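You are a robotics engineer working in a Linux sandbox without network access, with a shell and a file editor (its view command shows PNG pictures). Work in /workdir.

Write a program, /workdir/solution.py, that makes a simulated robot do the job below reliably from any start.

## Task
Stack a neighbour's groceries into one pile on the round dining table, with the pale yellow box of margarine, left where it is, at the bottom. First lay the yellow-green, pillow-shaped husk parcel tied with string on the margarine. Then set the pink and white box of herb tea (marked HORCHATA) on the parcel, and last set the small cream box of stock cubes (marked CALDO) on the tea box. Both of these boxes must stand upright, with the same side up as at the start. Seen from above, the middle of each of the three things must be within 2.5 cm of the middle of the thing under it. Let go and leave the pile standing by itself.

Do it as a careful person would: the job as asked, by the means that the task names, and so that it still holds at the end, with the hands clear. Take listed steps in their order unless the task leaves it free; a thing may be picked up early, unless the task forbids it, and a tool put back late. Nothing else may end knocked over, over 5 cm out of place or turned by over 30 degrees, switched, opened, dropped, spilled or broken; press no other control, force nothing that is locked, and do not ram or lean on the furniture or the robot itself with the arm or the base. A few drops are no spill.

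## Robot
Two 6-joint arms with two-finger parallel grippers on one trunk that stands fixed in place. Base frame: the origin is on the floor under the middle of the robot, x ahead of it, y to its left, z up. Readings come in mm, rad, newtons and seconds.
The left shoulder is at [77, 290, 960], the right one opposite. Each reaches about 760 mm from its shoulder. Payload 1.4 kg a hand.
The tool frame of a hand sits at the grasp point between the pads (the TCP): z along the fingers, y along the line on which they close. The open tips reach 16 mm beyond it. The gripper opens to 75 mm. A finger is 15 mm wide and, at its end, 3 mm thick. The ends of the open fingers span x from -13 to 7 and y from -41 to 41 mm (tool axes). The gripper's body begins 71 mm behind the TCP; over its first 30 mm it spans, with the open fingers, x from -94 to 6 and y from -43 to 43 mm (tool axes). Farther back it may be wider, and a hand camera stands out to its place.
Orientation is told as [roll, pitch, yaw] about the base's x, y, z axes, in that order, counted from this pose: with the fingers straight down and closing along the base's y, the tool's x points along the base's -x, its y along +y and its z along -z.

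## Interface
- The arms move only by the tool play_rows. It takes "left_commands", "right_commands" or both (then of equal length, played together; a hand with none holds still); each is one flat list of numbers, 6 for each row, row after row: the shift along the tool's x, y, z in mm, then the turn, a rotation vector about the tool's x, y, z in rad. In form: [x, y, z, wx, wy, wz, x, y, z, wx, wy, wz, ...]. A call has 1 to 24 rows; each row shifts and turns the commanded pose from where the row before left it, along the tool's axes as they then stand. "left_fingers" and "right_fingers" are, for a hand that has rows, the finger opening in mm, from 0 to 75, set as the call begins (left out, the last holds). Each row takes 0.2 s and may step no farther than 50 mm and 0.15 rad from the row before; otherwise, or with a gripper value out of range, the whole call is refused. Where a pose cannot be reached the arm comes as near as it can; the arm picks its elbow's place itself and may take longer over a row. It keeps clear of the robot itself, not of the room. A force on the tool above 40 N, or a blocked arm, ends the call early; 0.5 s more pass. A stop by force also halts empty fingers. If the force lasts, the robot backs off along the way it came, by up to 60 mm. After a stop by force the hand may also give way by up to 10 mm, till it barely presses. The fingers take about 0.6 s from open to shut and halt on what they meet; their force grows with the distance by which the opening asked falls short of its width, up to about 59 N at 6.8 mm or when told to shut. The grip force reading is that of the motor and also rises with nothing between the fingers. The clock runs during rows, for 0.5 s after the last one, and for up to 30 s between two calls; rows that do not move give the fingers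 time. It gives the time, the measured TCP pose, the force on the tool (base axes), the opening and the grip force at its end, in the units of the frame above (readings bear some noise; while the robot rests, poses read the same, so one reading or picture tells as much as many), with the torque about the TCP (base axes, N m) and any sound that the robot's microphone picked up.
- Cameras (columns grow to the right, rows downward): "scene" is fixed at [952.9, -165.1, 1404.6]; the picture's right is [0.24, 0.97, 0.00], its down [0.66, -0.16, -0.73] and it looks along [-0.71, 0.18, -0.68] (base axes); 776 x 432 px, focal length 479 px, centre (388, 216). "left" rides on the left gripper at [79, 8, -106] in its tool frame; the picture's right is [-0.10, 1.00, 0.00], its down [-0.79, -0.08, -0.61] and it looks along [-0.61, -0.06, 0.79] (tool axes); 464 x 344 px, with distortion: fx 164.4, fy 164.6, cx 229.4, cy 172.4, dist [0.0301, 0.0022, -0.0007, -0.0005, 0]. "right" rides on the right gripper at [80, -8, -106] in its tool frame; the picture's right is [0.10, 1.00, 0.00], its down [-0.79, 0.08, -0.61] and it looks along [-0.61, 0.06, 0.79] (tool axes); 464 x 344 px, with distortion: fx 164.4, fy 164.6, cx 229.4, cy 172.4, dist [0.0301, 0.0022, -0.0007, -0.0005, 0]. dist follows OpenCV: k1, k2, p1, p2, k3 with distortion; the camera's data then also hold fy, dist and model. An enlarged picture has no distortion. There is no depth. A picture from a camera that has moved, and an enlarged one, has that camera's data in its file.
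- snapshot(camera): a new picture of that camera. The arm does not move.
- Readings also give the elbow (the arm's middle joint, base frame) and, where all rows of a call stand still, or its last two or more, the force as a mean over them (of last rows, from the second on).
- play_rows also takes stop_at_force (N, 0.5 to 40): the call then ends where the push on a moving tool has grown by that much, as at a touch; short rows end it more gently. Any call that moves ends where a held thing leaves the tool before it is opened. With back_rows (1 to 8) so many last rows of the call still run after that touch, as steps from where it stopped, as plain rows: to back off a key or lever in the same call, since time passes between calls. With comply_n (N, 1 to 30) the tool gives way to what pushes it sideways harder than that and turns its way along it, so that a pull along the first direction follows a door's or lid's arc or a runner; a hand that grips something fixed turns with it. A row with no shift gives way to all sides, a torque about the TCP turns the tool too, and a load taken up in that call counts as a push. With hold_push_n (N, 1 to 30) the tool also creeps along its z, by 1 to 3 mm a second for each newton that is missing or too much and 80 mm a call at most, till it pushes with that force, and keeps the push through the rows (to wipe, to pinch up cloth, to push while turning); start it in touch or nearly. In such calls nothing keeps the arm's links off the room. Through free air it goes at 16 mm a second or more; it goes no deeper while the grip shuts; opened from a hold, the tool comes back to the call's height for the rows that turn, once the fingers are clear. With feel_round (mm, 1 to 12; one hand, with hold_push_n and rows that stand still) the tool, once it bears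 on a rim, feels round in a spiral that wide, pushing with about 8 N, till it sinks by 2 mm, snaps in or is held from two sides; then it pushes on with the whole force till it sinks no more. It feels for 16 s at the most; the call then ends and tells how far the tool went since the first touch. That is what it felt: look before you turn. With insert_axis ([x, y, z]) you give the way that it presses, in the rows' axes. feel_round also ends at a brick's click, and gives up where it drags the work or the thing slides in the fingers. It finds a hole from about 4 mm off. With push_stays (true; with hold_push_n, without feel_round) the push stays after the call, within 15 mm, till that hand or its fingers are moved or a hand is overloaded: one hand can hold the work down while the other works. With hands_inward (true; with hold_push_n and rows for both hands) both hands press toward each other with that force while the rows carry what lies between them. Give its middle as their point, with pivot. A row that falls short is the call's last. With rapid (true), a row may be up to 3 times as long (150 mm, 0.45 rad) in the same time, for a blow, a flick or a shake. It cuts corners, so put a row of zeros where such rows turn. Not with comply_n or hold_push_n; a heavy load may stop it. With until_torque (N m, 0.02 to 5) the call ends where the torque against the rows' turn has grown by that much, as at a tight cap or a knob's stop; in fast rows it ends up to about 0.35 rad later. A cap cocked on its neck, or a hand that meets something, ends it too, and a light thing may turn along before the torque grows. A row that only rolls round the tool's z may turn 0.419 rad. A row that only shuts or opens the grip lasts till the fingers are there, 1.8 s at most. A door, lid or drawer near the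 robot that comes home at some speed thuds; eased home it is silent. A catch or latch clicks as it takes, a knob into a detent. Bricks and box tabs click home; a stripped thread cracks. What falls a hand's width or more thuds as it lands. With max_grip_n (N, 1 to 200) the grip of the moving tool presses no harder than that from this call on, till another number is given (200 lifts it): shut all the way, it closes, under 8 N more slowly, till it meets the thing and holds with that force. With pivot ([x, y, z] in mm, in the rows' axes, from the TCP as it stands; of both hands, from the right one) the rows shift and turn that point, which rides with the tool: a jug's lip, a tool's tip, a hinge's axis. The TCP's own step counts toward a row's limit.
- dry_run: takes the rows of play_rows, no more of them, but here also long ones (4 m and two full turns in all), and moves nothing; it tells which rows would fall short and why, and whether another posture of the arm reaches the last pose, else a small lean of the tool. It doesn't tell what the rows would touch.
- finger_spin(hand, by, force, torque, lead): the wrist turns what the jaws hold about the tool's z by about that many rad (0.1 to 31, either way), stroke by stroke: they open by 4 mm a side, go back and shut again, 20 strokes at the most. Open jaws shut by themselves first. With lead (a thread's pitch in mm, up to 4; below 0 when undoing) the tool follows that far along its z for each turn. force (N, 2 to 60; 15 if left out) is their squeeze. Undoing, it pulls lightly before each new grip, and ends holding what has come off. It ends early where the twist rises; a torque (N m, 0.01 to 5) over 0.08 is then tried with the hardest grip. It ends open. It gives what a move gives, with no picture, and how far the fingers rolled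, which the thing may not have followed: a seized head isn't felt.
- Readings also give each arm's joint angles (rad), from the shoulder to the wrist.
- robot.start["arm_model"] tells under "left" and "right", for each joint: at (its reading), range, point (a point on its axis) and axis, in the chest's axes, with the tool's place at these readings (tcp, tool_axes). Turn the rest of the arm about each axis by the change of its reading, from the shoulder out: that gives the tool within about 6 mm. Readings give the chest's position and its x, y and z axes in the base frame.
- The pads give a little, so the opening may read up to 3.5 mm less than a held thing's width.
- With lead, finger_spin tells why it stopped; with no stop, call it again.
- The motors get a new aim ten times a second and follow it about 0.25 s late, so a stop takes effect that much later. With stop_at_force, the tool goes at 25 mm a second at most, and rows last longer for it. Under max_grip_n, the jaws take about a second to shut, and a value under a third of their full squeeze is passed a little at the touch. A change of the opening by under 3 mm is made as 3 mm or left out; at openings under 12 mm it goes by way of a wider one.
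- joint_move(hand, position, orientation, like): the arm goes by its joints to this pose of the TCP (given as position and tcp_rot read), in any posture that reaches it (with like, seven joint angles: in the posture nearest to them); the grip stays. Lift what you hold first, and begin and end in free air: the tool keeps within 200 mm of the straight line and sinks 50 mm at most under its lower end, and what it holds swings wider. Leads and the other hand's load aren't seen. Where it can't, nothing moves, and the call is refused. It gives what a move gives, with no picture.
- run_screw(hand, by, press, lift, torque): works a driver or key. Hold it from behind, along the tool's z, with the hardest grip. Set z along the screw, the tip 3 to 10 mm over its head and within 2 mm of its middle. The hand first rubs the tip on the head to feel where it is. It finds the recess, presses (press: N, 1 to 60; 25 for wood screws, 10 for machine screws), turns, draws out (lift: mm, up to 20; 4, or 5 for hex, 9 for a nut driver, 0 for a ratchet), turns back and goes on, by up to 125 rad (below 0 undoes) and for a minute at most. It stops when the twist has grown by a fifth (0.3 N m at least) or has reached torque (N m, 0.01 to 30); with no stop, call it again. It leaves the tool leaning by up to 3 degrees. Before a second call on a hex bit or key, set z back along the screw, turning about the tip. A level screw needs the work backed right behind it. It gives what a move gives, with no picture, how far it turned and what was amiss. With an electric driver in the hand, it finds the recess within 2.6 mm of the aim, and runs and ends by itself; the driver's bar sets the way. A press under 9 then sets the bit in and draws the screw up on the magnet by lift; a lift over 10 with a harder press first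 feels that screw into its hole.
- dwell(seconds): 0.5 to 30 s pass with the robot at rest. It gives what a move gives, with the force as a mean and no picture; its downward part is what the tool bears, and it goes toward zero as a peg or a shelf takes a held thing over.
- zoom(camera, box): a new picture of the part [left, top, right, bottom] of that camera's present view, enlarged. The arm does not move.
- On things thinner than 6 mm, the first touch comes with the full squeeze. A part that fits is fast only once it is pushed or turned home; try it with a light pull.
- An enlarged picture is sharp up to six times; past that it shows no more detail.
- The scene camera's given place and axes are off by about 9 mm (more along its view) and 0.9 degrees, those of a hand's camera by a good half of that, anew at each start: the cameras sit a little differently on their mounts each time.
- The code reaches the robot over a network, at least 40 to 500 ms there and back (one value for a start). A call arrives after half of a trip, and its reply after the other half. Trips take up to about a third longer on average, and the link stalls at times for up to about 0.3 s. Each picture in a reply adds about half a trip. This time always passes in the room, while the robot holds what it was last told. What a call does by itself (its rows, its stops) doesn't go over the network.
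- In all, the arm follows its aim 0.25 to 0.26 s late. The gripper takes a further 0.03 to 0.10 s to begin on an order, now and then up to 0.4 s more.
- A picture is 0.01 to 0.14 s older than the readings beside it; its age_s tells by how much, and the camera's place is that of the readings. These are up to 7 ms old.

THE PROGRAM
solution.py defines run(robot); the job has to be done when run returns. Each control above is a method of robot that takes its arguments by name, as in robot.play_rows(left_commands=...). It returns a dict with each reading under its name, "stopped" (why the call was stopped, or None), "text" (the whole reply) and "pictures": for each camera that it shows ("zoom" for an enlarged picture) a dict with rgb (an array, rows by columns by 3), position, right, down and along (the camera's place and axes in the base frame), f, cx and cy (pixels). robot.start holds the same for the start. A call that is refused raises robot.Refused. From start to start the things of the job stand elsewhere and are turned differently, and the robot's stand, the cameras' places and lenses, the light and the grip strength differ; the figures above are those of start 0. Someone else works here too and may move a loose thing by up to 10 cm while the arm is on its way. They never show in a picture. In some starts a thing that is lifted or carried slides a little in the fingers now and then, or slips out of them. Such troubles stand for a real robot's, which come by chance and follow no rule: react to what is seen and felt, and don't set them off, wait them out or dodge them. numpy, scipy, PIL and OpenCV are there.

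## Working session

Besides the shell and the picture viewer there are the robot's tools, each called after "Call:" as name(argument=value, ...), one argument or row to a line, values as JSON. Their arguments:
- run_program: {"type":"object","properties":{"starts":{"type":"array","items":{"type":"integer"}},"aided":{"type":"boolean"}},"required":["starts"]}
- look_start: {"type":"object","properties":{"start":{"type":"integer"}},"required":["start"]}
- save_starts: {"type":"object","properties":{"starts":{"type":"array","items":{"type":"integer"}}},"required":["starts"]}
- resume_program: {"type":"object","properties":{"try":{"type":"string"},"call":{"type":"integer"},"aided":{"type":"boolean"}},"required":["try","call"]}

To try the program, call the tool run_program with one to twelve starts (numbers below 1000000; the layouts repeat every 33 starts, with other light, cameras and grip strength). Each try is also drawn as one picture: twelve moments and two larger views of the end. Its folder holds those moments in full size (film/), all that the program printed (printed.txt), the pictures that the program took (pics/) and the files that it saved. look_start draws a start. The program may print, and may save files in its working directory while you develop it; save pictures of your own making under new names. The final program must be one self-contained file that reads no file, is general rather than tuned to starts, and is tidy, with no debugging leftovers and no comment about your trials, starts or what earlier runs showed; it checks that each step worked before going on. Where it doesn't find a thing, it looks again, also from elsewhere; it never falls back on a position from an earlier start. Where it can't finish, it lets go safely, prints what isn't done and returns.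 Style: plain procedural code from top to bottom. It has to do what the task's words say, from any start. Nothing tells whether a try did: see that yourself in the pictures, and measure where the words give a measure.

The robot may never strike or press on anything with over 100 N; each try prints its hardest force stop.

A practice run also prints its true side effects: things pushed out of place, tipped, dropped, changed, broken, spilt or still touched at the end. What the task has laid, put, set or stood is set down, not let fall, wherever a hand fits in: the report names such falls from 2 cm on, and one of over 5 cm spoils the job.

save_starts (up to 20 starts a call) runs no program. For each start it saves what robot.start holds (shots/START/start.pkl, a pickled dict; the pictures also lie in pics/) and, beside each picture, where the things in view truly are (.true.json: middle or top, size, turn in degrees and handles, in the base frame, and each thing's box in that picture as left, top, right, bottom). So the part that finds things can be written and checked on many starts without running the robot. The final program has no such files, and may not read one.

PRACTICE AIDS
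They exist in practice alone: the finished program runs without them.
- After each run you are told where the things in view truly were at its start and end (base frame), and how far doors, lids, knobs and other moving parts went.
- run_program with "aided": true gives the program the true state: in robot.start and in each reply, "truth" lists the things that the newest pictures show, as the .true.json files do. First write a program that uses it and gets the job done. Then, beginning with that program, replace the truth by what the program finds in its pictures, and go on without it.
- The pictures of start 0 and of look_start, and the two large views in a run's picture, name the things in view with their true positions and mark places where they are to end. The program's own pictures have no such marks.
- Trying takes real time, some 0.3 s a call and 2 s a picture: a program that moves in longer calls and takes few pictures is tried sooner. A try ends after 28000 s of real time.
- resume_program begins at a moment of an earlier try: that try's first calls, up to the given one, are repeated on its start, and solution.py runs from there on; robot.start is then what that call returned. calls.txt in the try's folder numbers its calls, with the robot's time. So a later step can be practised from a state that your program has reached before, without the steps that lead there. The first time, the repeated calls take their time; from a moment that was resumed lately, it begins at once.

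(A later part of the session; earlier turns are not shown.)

```bash
cd /workdir && cat src/d_find.py src/e_move.py src/f_sight.py
```

```text
# ---------------------------------------------------------------- finding things anywhere in a picture

def colour_misfit(view, name, pose, solids):
    """How far the yellowness and redness of the faces shown of a thing are from its own; 0 to 1."""
    eye, size = view["pose"][:3, 3], np.array(SIZE[name])
    inside = np.array(list(itertools.product(np.linspace(-0.4, 0.4, 9), repeat=2)))
    points = []
    for axis, side in itertools.product(range(3), (-1, 1)):
        face = place(pose, np.roll(np.c_[np.full(len(inside), side / 2), inside], axis, 1) * size)
        if unit(eye - face.mean(0)) @ pose[:3, axis] * side > 0.2:
            points.append(face)
    points = np.concatenate(points)
    spots = project(view, points)
    colours = sample(view["rgb"], spots[in_picture(view, spots) & ~hidden(eye, points, solids)])
    if len(colours) < 10:
        return 0.1
    mean = np.average(colours, axis=0, weights=np.where(colours.max(1) < 250, 1, 0.15))
    red, green, blue = np.log(mean + 8) - view["cast"]
    usual, scatter = TINT[name]
    deviation = np.linalg.norm((np.array([green - blue, red - green]) - usual) / scatter)
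    return min(1.0, 0.12 * max(0.0, deviation - 1.7))


def own_support(view, name, pose, things, solids):
    """How well a view bears out those edges of a thing that are no other thing's, and the share that shows."""
    others = {other: things[other] for other in things if other != name}
    points, tangents, share = visible_outline(view, name, pose, solids + solids_of(others, name))
    seen, own = inv(view["pose"]) @ pose, np.ones(len(points), bool)
    for other, where in others.items():
        theirs = visible_outline(view, other, where, solids + solids_of(others, other))[0]
        own &= (cdist(project(view, place(pose, points)), project(view, place(where, theirs))) > 3).all(1)
    support = edge_support(view, place(seen, points), rotate(seen, tangents))
    return support[own].sum() / (own.sum() + 0.2 * (~own).sum() + 1), share


def print_match(view, name, pose, solids):
    """How well the faces that a view shows of a box bear out its print; about zero if it can't tell."""
    eye, match = view["pose"][:3, 3], 0.0
    along, up = (part.ravel() for part in np.meshgrid(np.linspace(-0.3, 0.3, 12), np.linspace(-0.42, 0.42, 22)))
    for (axis, side), profile in PRINT.items():
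        points = place(pose, np.insert(np.c_[along, up], axis, side / 2, 1) * SIZE[name])
        spots = project(view, points)
        facing = unit(eye - points.mean(0)) @ pose[:3, axis] * side
        if facing > 0.25 and in_picture(view, spots).all() and not hidden(eye, points, solids).any():
            seen = detrend(-np.log(sample(view["rgb"], spots)[:, 1] + 25).reshape(len(profile), -1).mean(1))
            printed = unit(detrend([float(digit) for digit in profile]))
            match += facing * (seen @ printed / np.hypot(np.linalg.norm(seen), 0.02) - 0.35)
    return match


def print_matches(view, name, pose, solids):
    """The match of a box's print as it is posed and with top and bottom swapped, whichever side is its front."""
    return [max(print_match(view, name, pose @ frame(flip @ turn("z", yaw)), solids) for yaw in (0, 180))
            for flip in RESTS[::3]]


def grid(middle, reach, step):
    """Level points within reach of a middle."""
    offsets = np.stack(np.meshgrid(*2 * [np.arange(-reach, reach + 1, step)], 0.0), -1).reshape(-1, 3)
    return middle + offsets[np.linalg.norm(offsets, axis=1) <= reach]


def looks_bright(view, points, least=0.5):
    spots = project(view, points)
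    return in_picture(view, spots) & (sample(view["brightness"], spots) > least)


def bright_above(view, spots, height, solids, least=0.5):
    """The spots above which, at some height, a view shows something bright."""
    spots = spots[looks_bright(view, spots + height * UP, least)]
    return spots[~hidden(view["pose"][:3, 3], spots + height * UP, solids)]


def likeliest(view, name, poses, count):
    """The few distinct ones of many poses whose outlines match a picture best."""
    if len(poses) == 0:
        return []
    seen, merits, best = (inv(view["pose"]) @ poses).astype(np.float32), [], []
    blur = 1 if view["focal"][0] < 0.9 * np.linalg.norm(seen[:, :3, 3].mean(0)) else 2
    for part in np.array_split(seen, len(seen) // 1500 + 1):
        points, tangents, facing = outline(name, inv(part)[:, :3, 3], 18.0)
        used = facing.any(0)
        match = edge_match(view, place(part, points[:, used]), rotate(part, tangents[used]), blur)
        merits.append((match * facing[:, used]).sum(1) / facing.sum(1))
    merits = np.concatenate(merits)
    while len(best) < count and (merits > 0.1).any():
        best.append(poses[merits.argmax()])
        merits[np.abs((poses - best[-1]) * [40, 40, 40, 1]).max((1, 2)) < 15] = 0
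    return best


def level_guesses(view, name, rest, table, things, solids):
    """Where a thing may lie, turned by rest, on the table or on another thing."""
    size, guesses = np.abs(rest) @ SIZE[name], []
    for spots in [table] + [grid([*pose[:2, 3], top_of(other, pose)], 48, 4) for other, pose in things.items()]:
        count = 12 if spots is table else 2
        for other, pose in things.items():
            spots = spots[box_distance(spots + 14 * UP, pose, SIZE[other]) > 12]
        tops = bright_above(view, spots, size[2], solids) + size[2] * UP
        poses = frame(turn("z", np.arange(0, 180, 7.5)[:, None])[:, None], tops).reshape(-1, 4, 4)
        filled = looks_bright(view, place(poses, corners(size * [0.6, 0.5, 0])[::2])).mean(1) > 0.7
        guesses += likeliest(view, name, poses[filled] @ frame(rest, -size[2] / 2 * UP), count)
    return guesses


def leaning_guesses(view, name, table, things, solids):
    """Where a thing may lean on another one."""
    beside = np.zeros(len(table), bool)
    for other, pose in things.items():
        beside |= box_distance(table, pose, SIZE[other]) < 0.6 * SIZE[name][0]
    spots, rng = bright_above(view, table[beside], sum(SIZE[name]) / 4, solids, 0.3), np.random.default_rng()
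    if len(spots) == 0:
        return []
    turns = Rotation.from_quat(rng.normal(size=(160000, 4))).as_matrix()
    turns = turns[turns[:, 2, 2] > 0]
    return likeliest(view, name, standing(name, turns, rng.choice(spots, len(turns))), 25)


def search(view, name, rest, table, things, solids):
    """Likeness and pose of each match for a thing that lies turned by rest, or that leans if rest is None."""
    cover, matches = solids + solids_of(things), []
    if rest is None:
        guesses, rounds = leaning_guesses(view, name, table, things, cover), 3 * [([4, 4, 0, 7, 7, 7], 2000)]
    else:
        guesses, rounds = level_guesses(view, name, rest, table, things, cover), [([3, 3, 0, 0, 0, 3], 300)]
    for pose in guesses:
        for spread, effort in rounds:
            points, tangents, share = visible_outline(view, name, pose, cover)
            if share < 0.3 or colour_misfit(view, name, pose, cover) > 0.5:
                break
            fit = align(view, [(pose, points, tangents, np.zeros(6))], frame(p=pose[:3, 3]), spread, effort)
            foot, pose = foot_of(name, pose), fit["common"] @ pose
            sight = (pose - view["pose"])[:3, 3]
            pose[:3, 3] += sight * (foot - foot_of(name, pose)) / sight[2]
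            if fit["support"][0] < GOOD_FIT:
                break
        else:
            support, share = own_support(view, name, pose, things, solids)
            gap = min((box_distance(place(pose, surface(name)), things[other], SIZE[other]).min()
                       for other in things), default=0)
            if gap > -9 and (rest is not None or gap < 9):
                matches.append((support - colour_misfit(view, name, pose, cover) - 0.15 * (1 - share), pose))
    return matches


def covered_by(view, solids):
    """The pixels that convex solids cover, with a margin."""
    mask = np.zeros(view["rgb"].shape[:2], np.uint8)
    for vertices in solids:
        cv2.fillConvexPoly(mask, cv2.convexHull(project(view, vertices).astype(np.int32)), 1)
    return cv2.dilate(mask, np.ones((11, 11))) > 0


def find_table(view, things, covered):
    """The middle and the radius of the round table's top, from its rim."""
    known, to_camera = np.array([pose[:3, 3] for pose in things.values()]), inv(view["pose"])
    spokes, best = turn("z", np.arange(0, 360, 2.0)[:, None]), []
    for radius in TABLE_RADIUS + np.arange(-24, 25, 8):
        middles = grid([*known.mean(0)[:2], TABLE_Z], radius, 8)
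        middles = middles[(np.linalg.norm(middles[:, None] - known, axis=2) < radius - 10).all(1)]
        rims = place(to_camera, middles[:, None] + radius * spokes[:, :, 0])
        spots = pixels(view, rims)
        shown = in_picture(view, spots) & ~sample(covered, spots)
        merits = ((edge_match(view, rims, rotate(to_camera, spokes[:, :, 1]), 2) - 0.12) * shown).sum(1)
        best.append((merits.max(), middles[merits.argmax()], radius))
    return max(best, key=lambda fit: fit[0])[1:]


# ---------------------------------------------------------------- moving

class Setback(Exception):
    """A step did not go as planned."""


def take_readings(job, reply):
    for hand, arm in job["arms"].items():
        arm.update(read=read_pose(reply, hand), opening=reply[hand + "_gripper_width"], borne=reply[hand + "_ft_force"][2])


def tool_pose(arm):
    """Where the tool truly is: its reading, corrected by what its camera saw last."""
    return frame(arm["twist"] @ arm["read"][:3, :3], arm["read"][:3, 3] + arm["shift"])


def as_read(arm, tool):
    return frame(arm["twist"].T @ tool[..., :3, :3], tool[..., :3, 3] - arm["shift"])


def play(job, arm, rows, **options):
    try:
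        reply = job["robot"].play_rows(**{arm["hand"] + "_commands": np.ravel(rows).tolist()}, **options)
    except job["robot"].Refused as refusal:
        raise Setback(f"a move was refused: {refusal}")
    take_readings(job, reply)
    if arm["holds"] and arm["opening"] < width_in(arm["holds"], arm["grip"]) - 10:
        name, arm["holds"] = arm["holds"], None
        raise Setback(f"the {name} slipped out of the fingers")
    if reply["stopped"]:
        raise Setback(f"the {arm['hand']} arm was stopped: {reply['stopped']}")


def set_fingers(job, arm, opening, **options):
    play(job, arm, np.zeros((3, 6)), **{arm["hand"] + "_fingers": float(opening)}, **options)


def follow(job, arm, waypoints, stride):
    """Move through poses by at most stride mm a row, starting and ending gently; stop if the arm strays."""
    path = [arm["read"]] + [as_read(arm, pose) for pose in waypoints]
    legs = [step_of(inv(a) @ b) for a, b in zip(path, path[1:])]
    marks = np.cumsum([0] + [max(np.linalg.norm(leg[:3]), 5 * np.linalg.norm(leg[3:]), 1e-3) for leg in legs])
    count = int(marks[-1] / stride) + 3
    ramp = np.minimum(np.minimum(np.arange(1, count + 1), np.arange(count, 0, -1)), 3)
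    poses = [path[0]]
    for mark in np.cumsum(ramp) / ramp.sum() * marks[-1]:
        i = min(np.searchsorted(marks, mark), len(legs)) - 1
        poses.append(path[i] @ nudge(legs[i] * (mark - marks[i]) / (marks[i + 1] - marks[i])))
    rows = np.array([step_of(inv(a) @ b) for a, b in zip(poses, poses[1:])]) * np.repeat([1, np.pi / 180], 3)
    for part in np.array_split(np.arange(count), count // 23 + 1):
        play(job, arm, np.r_[rows[part], np.zeros((1, 6))])
        if distance(arm["read"], poses[part[-1] + 1]) > 18:
            return


def settle(job, arm, goal, tolerance, tries=4):
    """Go straight to a pose and correct what the soft joints leave over; returns the distance left."""
    for _ in range(tries):
        left = step_of(inv(tool_pose(arm)) @ goal)
        if np.linalg.norm(left[:3]) < tolerance and np.linalg.norm(left[3:]) < tolerance:
            break
        follow(job, arm, [goal], 12)
    return distance(goal, tool_pose(arm))


def swing_terms(arm, tool):
    """A tool pose as its swing about the arm's base, its radius, height, and yaw, pitch and roll."""
    x, y = tool[:2, 3] - arm["base"][:2]
    swing = np.degrees(np.arctan2(y, x))
    attitude = Rotation.from_matrix(turn("z", -swing) @ tool[:3, :3] @ FINGERS_DOWN)
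    return np.array([swing, np.hypot(x, y), tool[2, 3], *attitude.as_euler("ZYX", degrees=True)])


def swept_poses(arm, start, goal, detours):
    """Poses on a swing from start to goal; a detour is (share of the way, lift, pull inward, tilt outward)."""
    first, last = swing_terms(arm, start), swing_terms(arm, goal)
    terms = first + detours[:, :1] * (last - first)
    swings = turn("z", terms[:, :1])
    positions = (arm["base"] * [1, 1, 0] + swings[:, :, 0] * (terms[:, 1:2] - detours[:, 2:3])
                 + UP * (terms[:, 2:3] + detours[:, 1:2]))
    return frame(swings @ turn("y", -detours[:, 3:]) @ turn("ZYX", terms[:, 3:]) @ FINGERS_DOWN, positions)


def route(arm, goal, things):
    """A short way to a pose, or to just above it, within reach and clear of everything: poses, room at each."""
    start, balls = tool_pose(arm), hand_balls(arm["opening"])
    if arm["holds"]:
        balls = np.r_[balls, load_balls(arm["holds"], arm["grip"])]
    way = np.abs(swing_terms(arm, goal) - swing_terms(arm, start)) / [3.5, 30, 30, 12, 12, 12]
    axes = np.linspace(0, 1, int(way.max()) + 2), np.arange(0, 230, 15), np.arange(-30, 91, 30), np.arange(0, 37, 12)
    detours = np.stack(np.meshgrid(*axes, indexing="ij"), -1)
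    nodes, detours = np.arange(detours[..., 0].size).reshape(detours.shape[:-1]), detours.reshape(-1, 4)
    poses = swept_poses(arm, start, goal, detours)
    room, margin = clearance(poses, balls, things), reach_margin(arm, as_read(arm, poses))
    risk = 100 * shortfall(room, TRAVEL_GAP) ** 2 + 100 * shortfall(margin, 25) ** 2
    marks = np.c_[poses[:, :3, 3], 100 * poses[:, :3, 2], 60 * poses[:, :3, 1]]
    sides = ((slice(None), slice(None)), (slice(1, None), slice(-1)), (slice(-1), slice(1, None)))
    a, b = np.hstack([[nodes[part].ravel() for part in zip(*step)] for step in itertools.product(sides, repeat=4)])
    weights = (np.linalg.norm(marks[a] - marks[b], axis=1) + 0.1) * (1 + (risk[a] + risk[b]) / 2)
    costs, before = dijkstra(coo_matrix((weights, (a, b))), indices=nodes[0, 0, 1, 0], return_predecessors=True)
    ends = nodes[-1, :, 1, 0]
    path = [ends[(axes[1] + 10 * risk[ends]).argmin()]]
    while before[path[0]] >= 0:
        path.insert(0, before[path[0]])
    if room[path].min() < min(room[path[0]], 8) - 5 or margin[path].min() < min(margin[path[0]], 0) - 5:
        raise Setback(f"the {arm['hand']} arm has no clear way")
    detours = detours[path]
    detours[1:-1] = (detours[:-2] + 2 * detours[1:-1] + detours[2:]) / 4
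    return swept_poses(arm, start, goal, detours), room[path]


def travel(job, arm, goal):
    """Take the hand and its load to a pose, or as near above it as is safe; it first gets clear."""
    for _ in range(3):
        poses, room = route(arm, goal, job["things"])
        clear = (room > 0.6 * TRAVEL_GAP).argmax()
        if 0 < clear < len(poses) - 1:
            follow(job, arm, poses[1:clear + 1], 12)
            if settle(job, arm, poses[clear], 10, 2) > 20:
                continue
        follow(job, arm, poses[min(clear + 1, len(poses) - 1):], 22 if arm["holds"] else 30)
        if distance(tool_pose(arm), poses[-1]) < 30:
            settle(job, arm, poses[-1], 8, 3)
            return
    raise Setback(f"the {arm['hand']} arm did not get where it should")


def overhead(arm, swing, radius, height, tilt):
    """A pose of a hand, swung about its arm's base and with the fingers tilted outward."""
    R = turn("z", swing)
    return frame(R @ turn("y", -tilt) @ FINGERS_DOWN, arm["base"] * [1, 1, 0] + R @ [radius, 0, TABLE_Z + height])


def park(job, but=None):
    """Hold the hands high and near their shoulders, out of the way."""
    for hand, arm in job["arms"].items():
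        goal = overhead(arm, PARKING_SWING[hand], 250, 240, 12)
        if arm is not but and np.abs(goal - tool_pose(arm)).max() > 30:
            travel(job, arm, goal)


# ---------------------------------------------------------------- the hand cameras

def hand_view(job, arm):
    """A new picture of a hand's camera; it also tells the tool's present reading."""
    view = make_view(job["robot"].snapshot(camera=arm["hand"])["pictures"][arm["hand"]])
    arm["read"] = view["pose"] @ inv(arm["nominal"])
    view["pose"], arm["view"] = tool_pose(arm) @ arm["mount"], view
    return view


def calibrate_mount(arm, view):
    """Find how a camera sits on its hand from where it sees the open fingers."""
    points, tangents = [], []
    for a, b in zip(FINGER_EDGE, FINGER_EDGE[1:]):
        count = max(2, int(np.linalg.norm(b - a) / 2))
        points += [a + (i + 0.5) / count * (b - a) for i in range(count)]
        tangents += [unit(b - a)] * count
    fingers = [np.r_[part, np.multiply(part, [1, -1, 1])] for part in (points, tangents)]
    fit = align(dict(view, pose=arm["nominal"]), [(np.eye(4), *fingers, np.zeros(6))], arm["nominal"],
                [4, 4, 5, 0.35, 0.35, 0.35])
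    arm["mount"] = inv(fit["common"]) @ arm["nominal"]


def hand_and_load(arm, tool):
    load = [solid(arm["holds"], tool @ arm["grip"])] if arm["holds"] else []
    return hand_solids(tool, arm["opening"]) + load


def bodies_in(view, job, solids, least_share):
    """The known things that a view shows enough of, with how far each may be from its pose."""
    things, bodies = job["things"], {}
    for name, pose in things.items():
        points, tangents, share = visible_outline(view, name, pose, solids + solids_of(things, name))
        if share > least_share:
            upright = np.abs(pose[2, :3])
            bodies[name] = pose, points, tangents, job["doubt"][name] * np.r_[1 - upright, 0.6 * upright].round(2)
    return bodies


def locate_hand(job, arm, view, spreads):
    """Where a hand must be for its camera to see the things as it does, and each one's fit and pose."""
    tool = tool_pose(arm)
    for shift, twist in spreads:
        view["pose"] = tool @ arm["mount"]
        bodies = bodies_in(view, job, hand_and_load(arm, tool), 0.15)
        if not bodies:
            return tool, {}, {}
        fit = align(view, list(bodies.values()), frame(p=tool[:3, 3]), [shift] * 3 + [twist] * 3, 3000 + 600 * shift)
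        tool = inv(fit["common"]) @ tool
    return tool, dict(zip(bodies, fit["support"])), dict(zip(bodies, fit["poses"]))


def locate_load(arm, view):
    """Find how the held thing lies in the fingers now; it may have slid down or swung between them."""
    view, fingers = dict(view, pose=arm["mount"]), hand_solids(np.eye(4), arm["opening"])
    results = [(FAIR_FIT, arm["grip"])]
    for slide, swing in ((0, 2), (0, 6), (8, 5), (16, 5), (24, 5)):
        grip, support = frame(p=-slide * tool_pose(arm)[2, :3]) @ arm["grip"], 0.0
        for spread in ([2.5, 0.7, 2.5, 0.7, swing, 0.7], [1, 0.5, 1, 0.5, 1, 0.5]):
            points, tangents, share = visible_outline(view, arm["holds"], grip, fingers)
            if share > 0:
                fit = align(view, [(grip, points, tangents, np.zeros(6))], np.eye(4), spread, 1500)
                grip, support = fit["common"] @ grip, fit["support"][0]
        change = np.linalg.norm(step_of(grip @ inv(arm["grip"])))
        results.append((support - 0.01 * min(change, 8) - 0.002 * change, grip))
    support, arm["grip"] = max(results, key=lambda result: result[0])
    return support


def look(job, arm, spreads, name, least):
    """Correct a hand's reading by its camera; False if the named thing should show but fits too poorly.

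    A poor fit is checked with a second picture.
    """
    for _ in range(2):
        view = hand_view(job, arm)
        if arm["holds"]:
            locate_load(arm, view)
        tool, fits, poses = locate_hand(job, arm, view, spreads)
        as_expected = fits.get(name, 1.0) > least
        if as_expected and max(fits.values(), default=0) > max(least, FAIR_FIT):
            arm["twist"], arm["shift"] = tool[:3, :3] @ arm["read"][:3, :3].T, (tool - arm["read"])[:3, 3]
            view["pose"] = tool @ arm["mount"]
            for other in fits:
                if fits[other] > GOOD_FIT:
                    job["things"][other], job["doubt"][other] = poses[other], SURE
                    job["checked"].add(other)
            break
    return as_expected
```

```bash
cd /workdir && cat src/g_survey.py src/h_plan.py
```

```text
# ---------------------------------------------------------------- the scene camera

def scene_view(job, around=None):
    """A new picture of the scene camera, enlarged round the given points if there are any."""
    robot, picture = job["robot"], None
    if around is not None:
        spots = project(job["scene"], around)
        rows, columns = job["scene"]["rgb"].shape[:2]
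        box = np.clip(np.r_[spots.min(0), spots.max(0)], 0, [columns, rows, columns, rows]).astype(int)
        if (box[2:] - box[:2]).min() > 30:
            picture = robot.zoom(camera="scene", box=box.tolist())["pictures"]["zoom"]
    view = make_view(picture or robot.snapshot(camera="scene")["pictures"]["scene"])
    view["pose"] = job["scene_error"] @ view["pose"]
    view["cast"] = job["scene"]["cast"]
    return view


def both_arms(job):
    return [part for arm in job["arms"].values() for part in arm_solids(arm, tool_pose(arm), arm["opening"])]


def carried_by(things, name):
    """The things that rest on a thing."""
    return [other for other, pose in things.items()
            if abs(foot_of(other, pose) - top_of(name, things[name])) < 8
            and box_distance(pose[:3, 3] * [1, 1, 0] + things[name][2, 3] * UP, things[name], SIZE[name]) < 10]


def read_print(job, view, name, solids):
    """Add what a view shows to the evidence for which side of a box is its top, and swap it if need be."""
    things = job["things"]
    if name in BOXES:
        cover = solids + solids_of(things, name)
        evidence = job["top_seen"][name] - np.diff(print_matches(view, name, things[name], cover))[0]
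        job["top_seen"][name] = abs(evidence)
        if evidence < 0:
            things[name] = things[name] @ frame(RESTS[3])


def confirm(job, view, spread):
    """Fit the known things to a scene picture, and count those as lost that are plainly not there."""
    things, doubt, checked, solids = job["things"], job["doubt"], job["checked"], both_arms(job)
    for name, (pose, points, tangents, _) in bodies_in(view, job, solids, 0.3).items():
        if doubt[name] > SURE:
            fit = align(view, [(pose, points, tangents, np.zeros(6))], frame(p=pose[:3, 3]),
                        doubt[name] * np.array([1, 1, 0, 0, 0, 0.6]), 2000)
            if fit["support"][0] > FAIR_FIT:
                things[name] = fit["common"] @ pose
    for _ in range(2):
        bodies = bodies_in(view, job, solids, 0.3)
        if not bodies:
            return
        fit = refine(view, list(bodies.values()), view["pose"], spread, np.zeros(6))
        if max(fit["support"]) > GOOD_FIT:
            view["pose"] = inv(fit["common"]) @ view["pose"]
            job["scene_error"] = inv(fit["common"]) @ job["scene_error"]
            things.update(zip(bodies, fit["poses"]))
    for name in sorted(things, key=lambda name: -things[name][2, 3]):
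        above = carried_by(things, name)
        support, share = own_support(view, name, things[name], things, solids)
        if share > 0.3 and support > 0.9 * GOOD_FIT or checked.intersection(above):
            checked.add(name)
            doubt[name] = SURE
            read_print(job, view, name, solids)
        elif share > 0.3 and name not in checked and not above:
            job["lost"][name] = things.pop(name)


def find_missing(job, view, solids, least_likeness):
    """Search a picture for the things whose place isn't known, fallen over too; True if it shows any."""
    things, known = job["things"], len(job["things"])

    def merit(likeness, pose):
        likeness -= 0.2 * sum(other == name and alike(pose, wrong) for other, wrong in job["refuted"])
        if likeness > least_likeness and name in BOXES:
            likeness += 0.25 * max(print_matches(view, name, pose, solids + solids_of(things)))
        return likeness - 0.08 * (not is_upright(pose)) - 0.08 * (rest is None)

    for name in [name for name in ("parcel", "margarine", "tea", "cubes") if name not in things]:
        best, found = least_likeness, None
        for rest in [*RESTS[:3 if name in BOXES else 1], None]:
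            if best < 0.85 and (rest is not None or name in job["handled"]):
                for likeness, pose in search(view, name, rest, job["floor"], things, solids):
                    if merit(likeness, pose) > best:
                        best, found = merit(likeness, pose), pose
        if found is not None:
            things[name], job["doubt"][name], job["top_seen"][name] = found, UNSURE, 0.15 * is_upright(found)
    return len(things) > known


def scan_scene(job):
    """Check the things, lost ones too, in the scene camera's pictures, and search for those still missing."""
    things = job["things"]

    def close_up(margin):
        if not things:
            return scene_view(job)
        return scene_view(job, np.concatenate([place(things[name], corners(np.add(SIZE[name], [margin, margin, 20])))
                                               for name in things]))

    steady, unknown = [1, 1, 1, 0.1, 0.1, 0.1], [9, 9, 14, 0.6, 0.6, 0.6]
    recalled = {name: pose for name, pose in job["lost"].items() if name not in things}
    things.update(recalled)
    job["doubt"].update(dict.fromkeys(recalled, UNSURE))
    if things:
        confirm(job, close_up(50), steady)
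    for name in set(recalled) - job["checked"]:
        things.pop(name, None)
    for margin, least_likeness in ((None, 0.66), (260, 0.55), (None, 0.55)):
        if len(things) < len(PILE):
            if find_missing(job, close_up(margin) if margin else scene_view(job), both_arms(job), least_likeness):
                confirm(job, close_up(50), steady if job["scene_set"] else unknown)
    job["scene_set"] |= len(things) > 2


def in_sight(view, places, solids):
    """Which places a view shows, with some room round them."""
    around = places[:, None] + grid(np.zeros(3), 30, 30)
    return (in_picture(view, project(view, around)) & ~hidden(view["pose"][:3, 3], around, solids)).all(1)


def best_lookout(job, places, interest):
    """The arm and the pose from which a hand's camera best sees the places of interest, and which it sees."""
    things, lookouts = job["things"], []
    for arm in job["arms"].values():
        for swing, radius, tilt in np.random.default_rng().uniform([-70, 250, 0], [70, 560, 35], (80, 3)):
            tool = overhead(arm, swing, radius, 210, tilt)
            if reach_margin(arm, as_read(arm, tool)) > 25 and clearance(tool, hand_balls(OPEN), things) > TRAVEL_GAP:
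                view = dict(arm["view"], pose=tool @ arm["mount"])
                seen = in_sight(view, places, hand_and_load(arm, tool) + solids_of(things))
                gain = seen @ (interest / np.linalg.norm(places - view["pose"][:3, 3], axis=1) ** 2)
                lookouts.append((gain, arm, tool, seen))
    return max(lookouts, key=lambda lookout: lookout[0])[1:]


def survey(job):
    """Look with the scene camera and, while a thing's place is in doubt, from lookouts with the hands' cameras."""
    things, places = job["things"], job["floor"][::50] + 25 * UP
    park(job)
    job["checked"].clear()
    scan_scene(job)
    unseen = 1 - 0.7 * in_sight(job["scene"], places, both_arms(job) + solids_of(things))
    for _ in range(MOST_LOOKOUTS):
        suspected = [things[name][:3, 3] if name in things else job["mishap"]
                     for name in PILE if name not in things or job["doubt"][name] > SURE]
        if not suspected:
            break
        arm, tool, seen = best_lookout(job, places, unseen * np.exp(-(cdist(places, suspected).min(1) / 200) ** 2))
        unseen[seen] *= 0.3
        park(job, but=arm)
        travel(job, arm, tool)
        look(job, arm, WIDE, None, GOOD_FIT)
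        if find_missing(job, hand_view(job, arm), hand_and_load(arm, tool_pose(arm)), 0.55):
            look(job, arm, NEAR, None, GOOD_FIT)
        scan_scene(job)
    park(job)


def free_spots(job):
    """Points on bare parts of the table, well inside its rim and apart from the things."""
    view, things = scene_view(job), job["things"]
    covered = covered_by(view, both_arms(job))
    if not job["table"]:
        job["table"] = find_table(view, things, covered)
    middle, radius = job["table"]
    job["floor"] = job["floor"][np.linalg.norm(job["floor"] - middle, axis=1) < radius + 10]
    spots = grid(middle, radius - 85, 15)
    around = project(view, spots[:, None] + grid(np.zeros(3), 75, 15))
    usable = (in_picture(view, around) & ~sample(covered | (view["brightness"] > 0.55), around)).mean(1) > 0.95
    for name, pose in things.items():
        usable &= box_distance(spots, pose, SIZE[name]) > 85
    spots, chosen = spots[usable], []
    while len(spots) and len(chosen) < 10:
        chosen.append(spots[np.linalg.norm(spots - WORK_AREA + [80, 0, 0], axis=1).argmin()])
        spots = spots[np.linalg.norm(spots - chosen[-1], axis=1) > 55]
    return chosen


# ---------------------------------------------------------------- planning

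def backed(tool, distance):
    return tool @ frame(p=np.multiply.outer(distance, -UP))


def grasps(name, pose, axis):
    """Ways to take a thing across one of its level axes: tool poses in its frame, and their costs."""
    across, up = np.eye(3)[axis], rest_of(pose)[2]
    axes = np.column_stack([np.cross(across, up), across, up])
    length, width, height = SIZE[name] @ np.abs(axes)
    depths = np.arange(min(GRIP_DEPTH[name], height - 15), 9, -8)
    flip, tilt, along, depth = np.array(list(itertools.product(
        (0, 180), range(-55, 61, 5), np.array([0, -0.15, 0.15, -0.3, 0.3]) * length, depths))).T
    pads = frame(turn("ZY", np.c_[flip, -tilt]) @ FINGERS_DOWN, np.c_[along, 0 * along, height / 2 - depth])
    costs = ((tilt - 25) / 25) ** 2 + 2 * (along / 15) ** 2 + ((depths[0] - depth) / 8) ** 2 + 18 * (width > 65)
    return frame(axes) @ pads @ frame(p=(2, 0, -6)), costs


def next_turns(pose):
    """The holds, in a fallen box's frame, from which it can be given its next quarter turn."""
    up = rest_of(pose)[2]
    tops = [UP] if up[0] else np.array([[1, 0, 0], [-1, 0, 0]])
    return frame([np.column_stack([unit(top - up), np.cross(top, up), -unit(top + up)]) for top in tops])


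def strain(arm, tools):
    """The cost of working at tool poses near an arm's limits, nearly flat, or like one that has failed."""
    margins = [reach_margin(arm, as_read(arm, T)) for T in (tools, raised(tools, 45), backed(tools, 80))]
    failures = sum(np.linalg.norm((tools - failed) * [60, 60, 60, 1], axis=(-2, -1)) < 25 for failed in arm["failed"])
    return 20 * shortfall(np.min(margins, 0), 25) + 30 * shortfall(-tools[..., 2, 2], 0.65) + 8 * failures


def release_opening(name, hold):
    return min(OPEN, width_in(name, inv(hold)) + 25)


def landings(name, site, things):
    """A thing's poses on a site, and their costs; a site is the thing to stand on, or a pose of any heading."""
    yaws, costs = np.arange(0, 360, 10.0), np.zeros(36)
    if isinstance(site, str):
        below = things[site]
        heading = turn("z", np.degrees(np.arctan2(below[1, 0], below[0, 0])))
        site, costs = standing(name, heading, [*below[:2, 3], top_of(site, below)]), 0.5 * np.sin(np.radians(yaws)) ** 2
    return frame(turn("z", yaws[:, None]) @ site[:3, :3], site[:3, 3]), costs


def plan_landing(arm, name, hold, site, things):
    """The cheapest pose in which to leave a thing on a site, and its cost."""
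    goals, costs = landings(name, site, things)
    beside = {other: pose for other, pose in things.items()
              if other != name and top_of(other, pose) > foot_of(name, goals[0]) + 1}
    hands = backed((goals @ hold)[:, None], np.array([0, 40]))
    room = np.minimum(clearance(hands, hand_balls(release_opening(name, hold)), beside).min(1),
                      clearance(goals, load_balls(name, np.eye(4)), beside))
    costs = costs + strain(arm, goals @ hold) + 20 * shortfall(room, 14)
    if not is_upright(goals[0]):
        costs += np.minimum(strain(arm, goals[:, None] @ next_turns(goals[0])).min(1), 12)
    return {"goal": goals[costs.argmin()], "cost": costs.min()}


def pick_ups(name, things):
    """All ways to take a thing where it lies: tool poses in its frame, openings of the fingers, and costs."""
    start, others = things[name], {other: pose for other, pose in things.items() if other != name}
    balls, ways = hand_balls(OPEN), []
    for axis, width in enumerate(SIZE[name]):
        if width < OPEN and rest_of(start)[2, axis] == 0:
            holds, costs = grasps(name, start, axis)
            costs += 20 * shortfall(clearance(start @ holds, balls[balls[:, 3] > 0], {name: start}), 6)
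            openings = np.unique(np.minimum(OPEN, width + np.array([9, 14, 20, 28])))
            approach = backed((start @ holds)[:, None], np.array([0, 25, 50]))
            crowding = np.array([20 * shortfall(clearance(approach, hand_balls(opening), others).min(1), 14)
                                 + 20 * shortfall(opening - width, 16) + 0.01 * (OPEN - opening) for opening in openings])
            ways.append((holds, openings[crowding.argmin(0)], costs + crowding.min(0)))
    holds, openings, costs = map(np.concatenate, zip(*ways))
    return holds, openings, costs + 10 * HOPELESS * len(carried_by(things, name))


def plan_moves(arms, name, sites, things):
    """For each of the sites, the cheapest way to take a thing and to leave it there."""
    holds, openings, costs = pick_ups(name, things)
    plans = [[] for _ in sites]
    for arm in arms:
        taking = costs + strain(arm, things[name] @ holds)
        fair = np.flatnonzero(taking <= max(taking.min(), HOPELESS))
        for site, choices in zip(sites, plans):
            tools = landings(name, site, things)[0] @ holds[fair, None]
            leaving = strain(arm, tools).min(1) + 20 * shortfall(clearance(tools[:, 0], hand_balls(OPEN), {}), 14)
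            for i in fair[np.argsort(taking[fair] + leaving)[:12]]:
                landing = plan_landing(arm, name, holds[i], site, things)
                choices.append({"arm": arm, "name": name, "site": site, "hold": holds[i], "opening": openings[i],
                                "goal": landing["goal"], "cost": taking[i] + landing["cost"]})
    return [min(choices, key=lambda plan: plan["cost"]) for choices in plans]


def left_to_do(job):
    """The things that aren't set down on the pile as they should be yet, each with the one it belongs on."""
    things, pairs = job["things"], list(zip(PILE[1:], PILE))
    while pairs and all(name in things for name in pairs[0]):
        name, below = pairs[0]
        centred = np.linalg.norm((things[name] - things[below])[:2, 3]) < WELL_CENTRED
        rests = is_upright(things[name]) and name in carried_by(things, below)
        if not (centred and rests and job["handled"].get(name) == below):
            break
        pairs.pop(0)
    return pairs


def plan_pile(arms, pairs, things):
    """Plans for setting things on each other, in the order of the pairs."""
    things, plans = dict(things), []
    for name, below in pairs:
        plans += plan_moves(arms, name, [below], things)
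        things[name] = plans[-1]["goal"]
    return plans


def plan_stacking(arms, pairs, things, spots):
    """Plan the next step of the pile, or else to put a thing aside if that makes the rest much easier."""
    direct = plan_pile(arms, pairs, things)
    best, least = direct[0], sum(plan["cost"] for plan in direct)
    if max(plan["cost"] for plan in direct) > 6:
        for name, _ in pairs:
            asides = plan_moves(arms, name, [standing(name, RESTS[0], spot) for spot in spots], things)
            for aside in sorted(asides, key=lambda plan: plan["cost"])[:4]:
                rest = plan_pile(arms, pairs, {**things, name: aside["goal"]})
                total = 3 + aside["cost"] + sum(plan["cost"] for plan in rest)
                if total < least:
                    best, least = aside, total
    return best


def plan_righting(arms, name, things, spots):
    """Plan the move that best brings a fallen thing nearer to standing upright, a quarter turn at a time."""
    def merit(plan):
        turns_left = 0 if is_upright(plan["goal"]) else 1 if abs(plan["goal"][2, 0]) > 0.5 else 2
        return plan["cost"] + 35 * turns_left

    rests = [rest for rest in RESTS if rest[2] @ rest_of(things[name])[2] > -0.5]
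    sites = [standing(name, rest, spot) for rest in rests for spot in spots]
    return min(plan_moves(arms, name, sites, things), key=merit)


def next_move(job):
    arms, things, spots = job["arms"].values(), job["things"], job["spots"]
    fallen = [plan_righting(arms, name, things, spots) for name in things if not is_upright(things[name])]
    best = min(fallen, key=lambda plan: plan["cost"]) if fallen else plan_stacking(arms, left_to_do(job), things, spots)
    if best["cost"] > HOPELESS:
        raise Setback(f"there is no safe way to move the {best['name']}")
    return best
```

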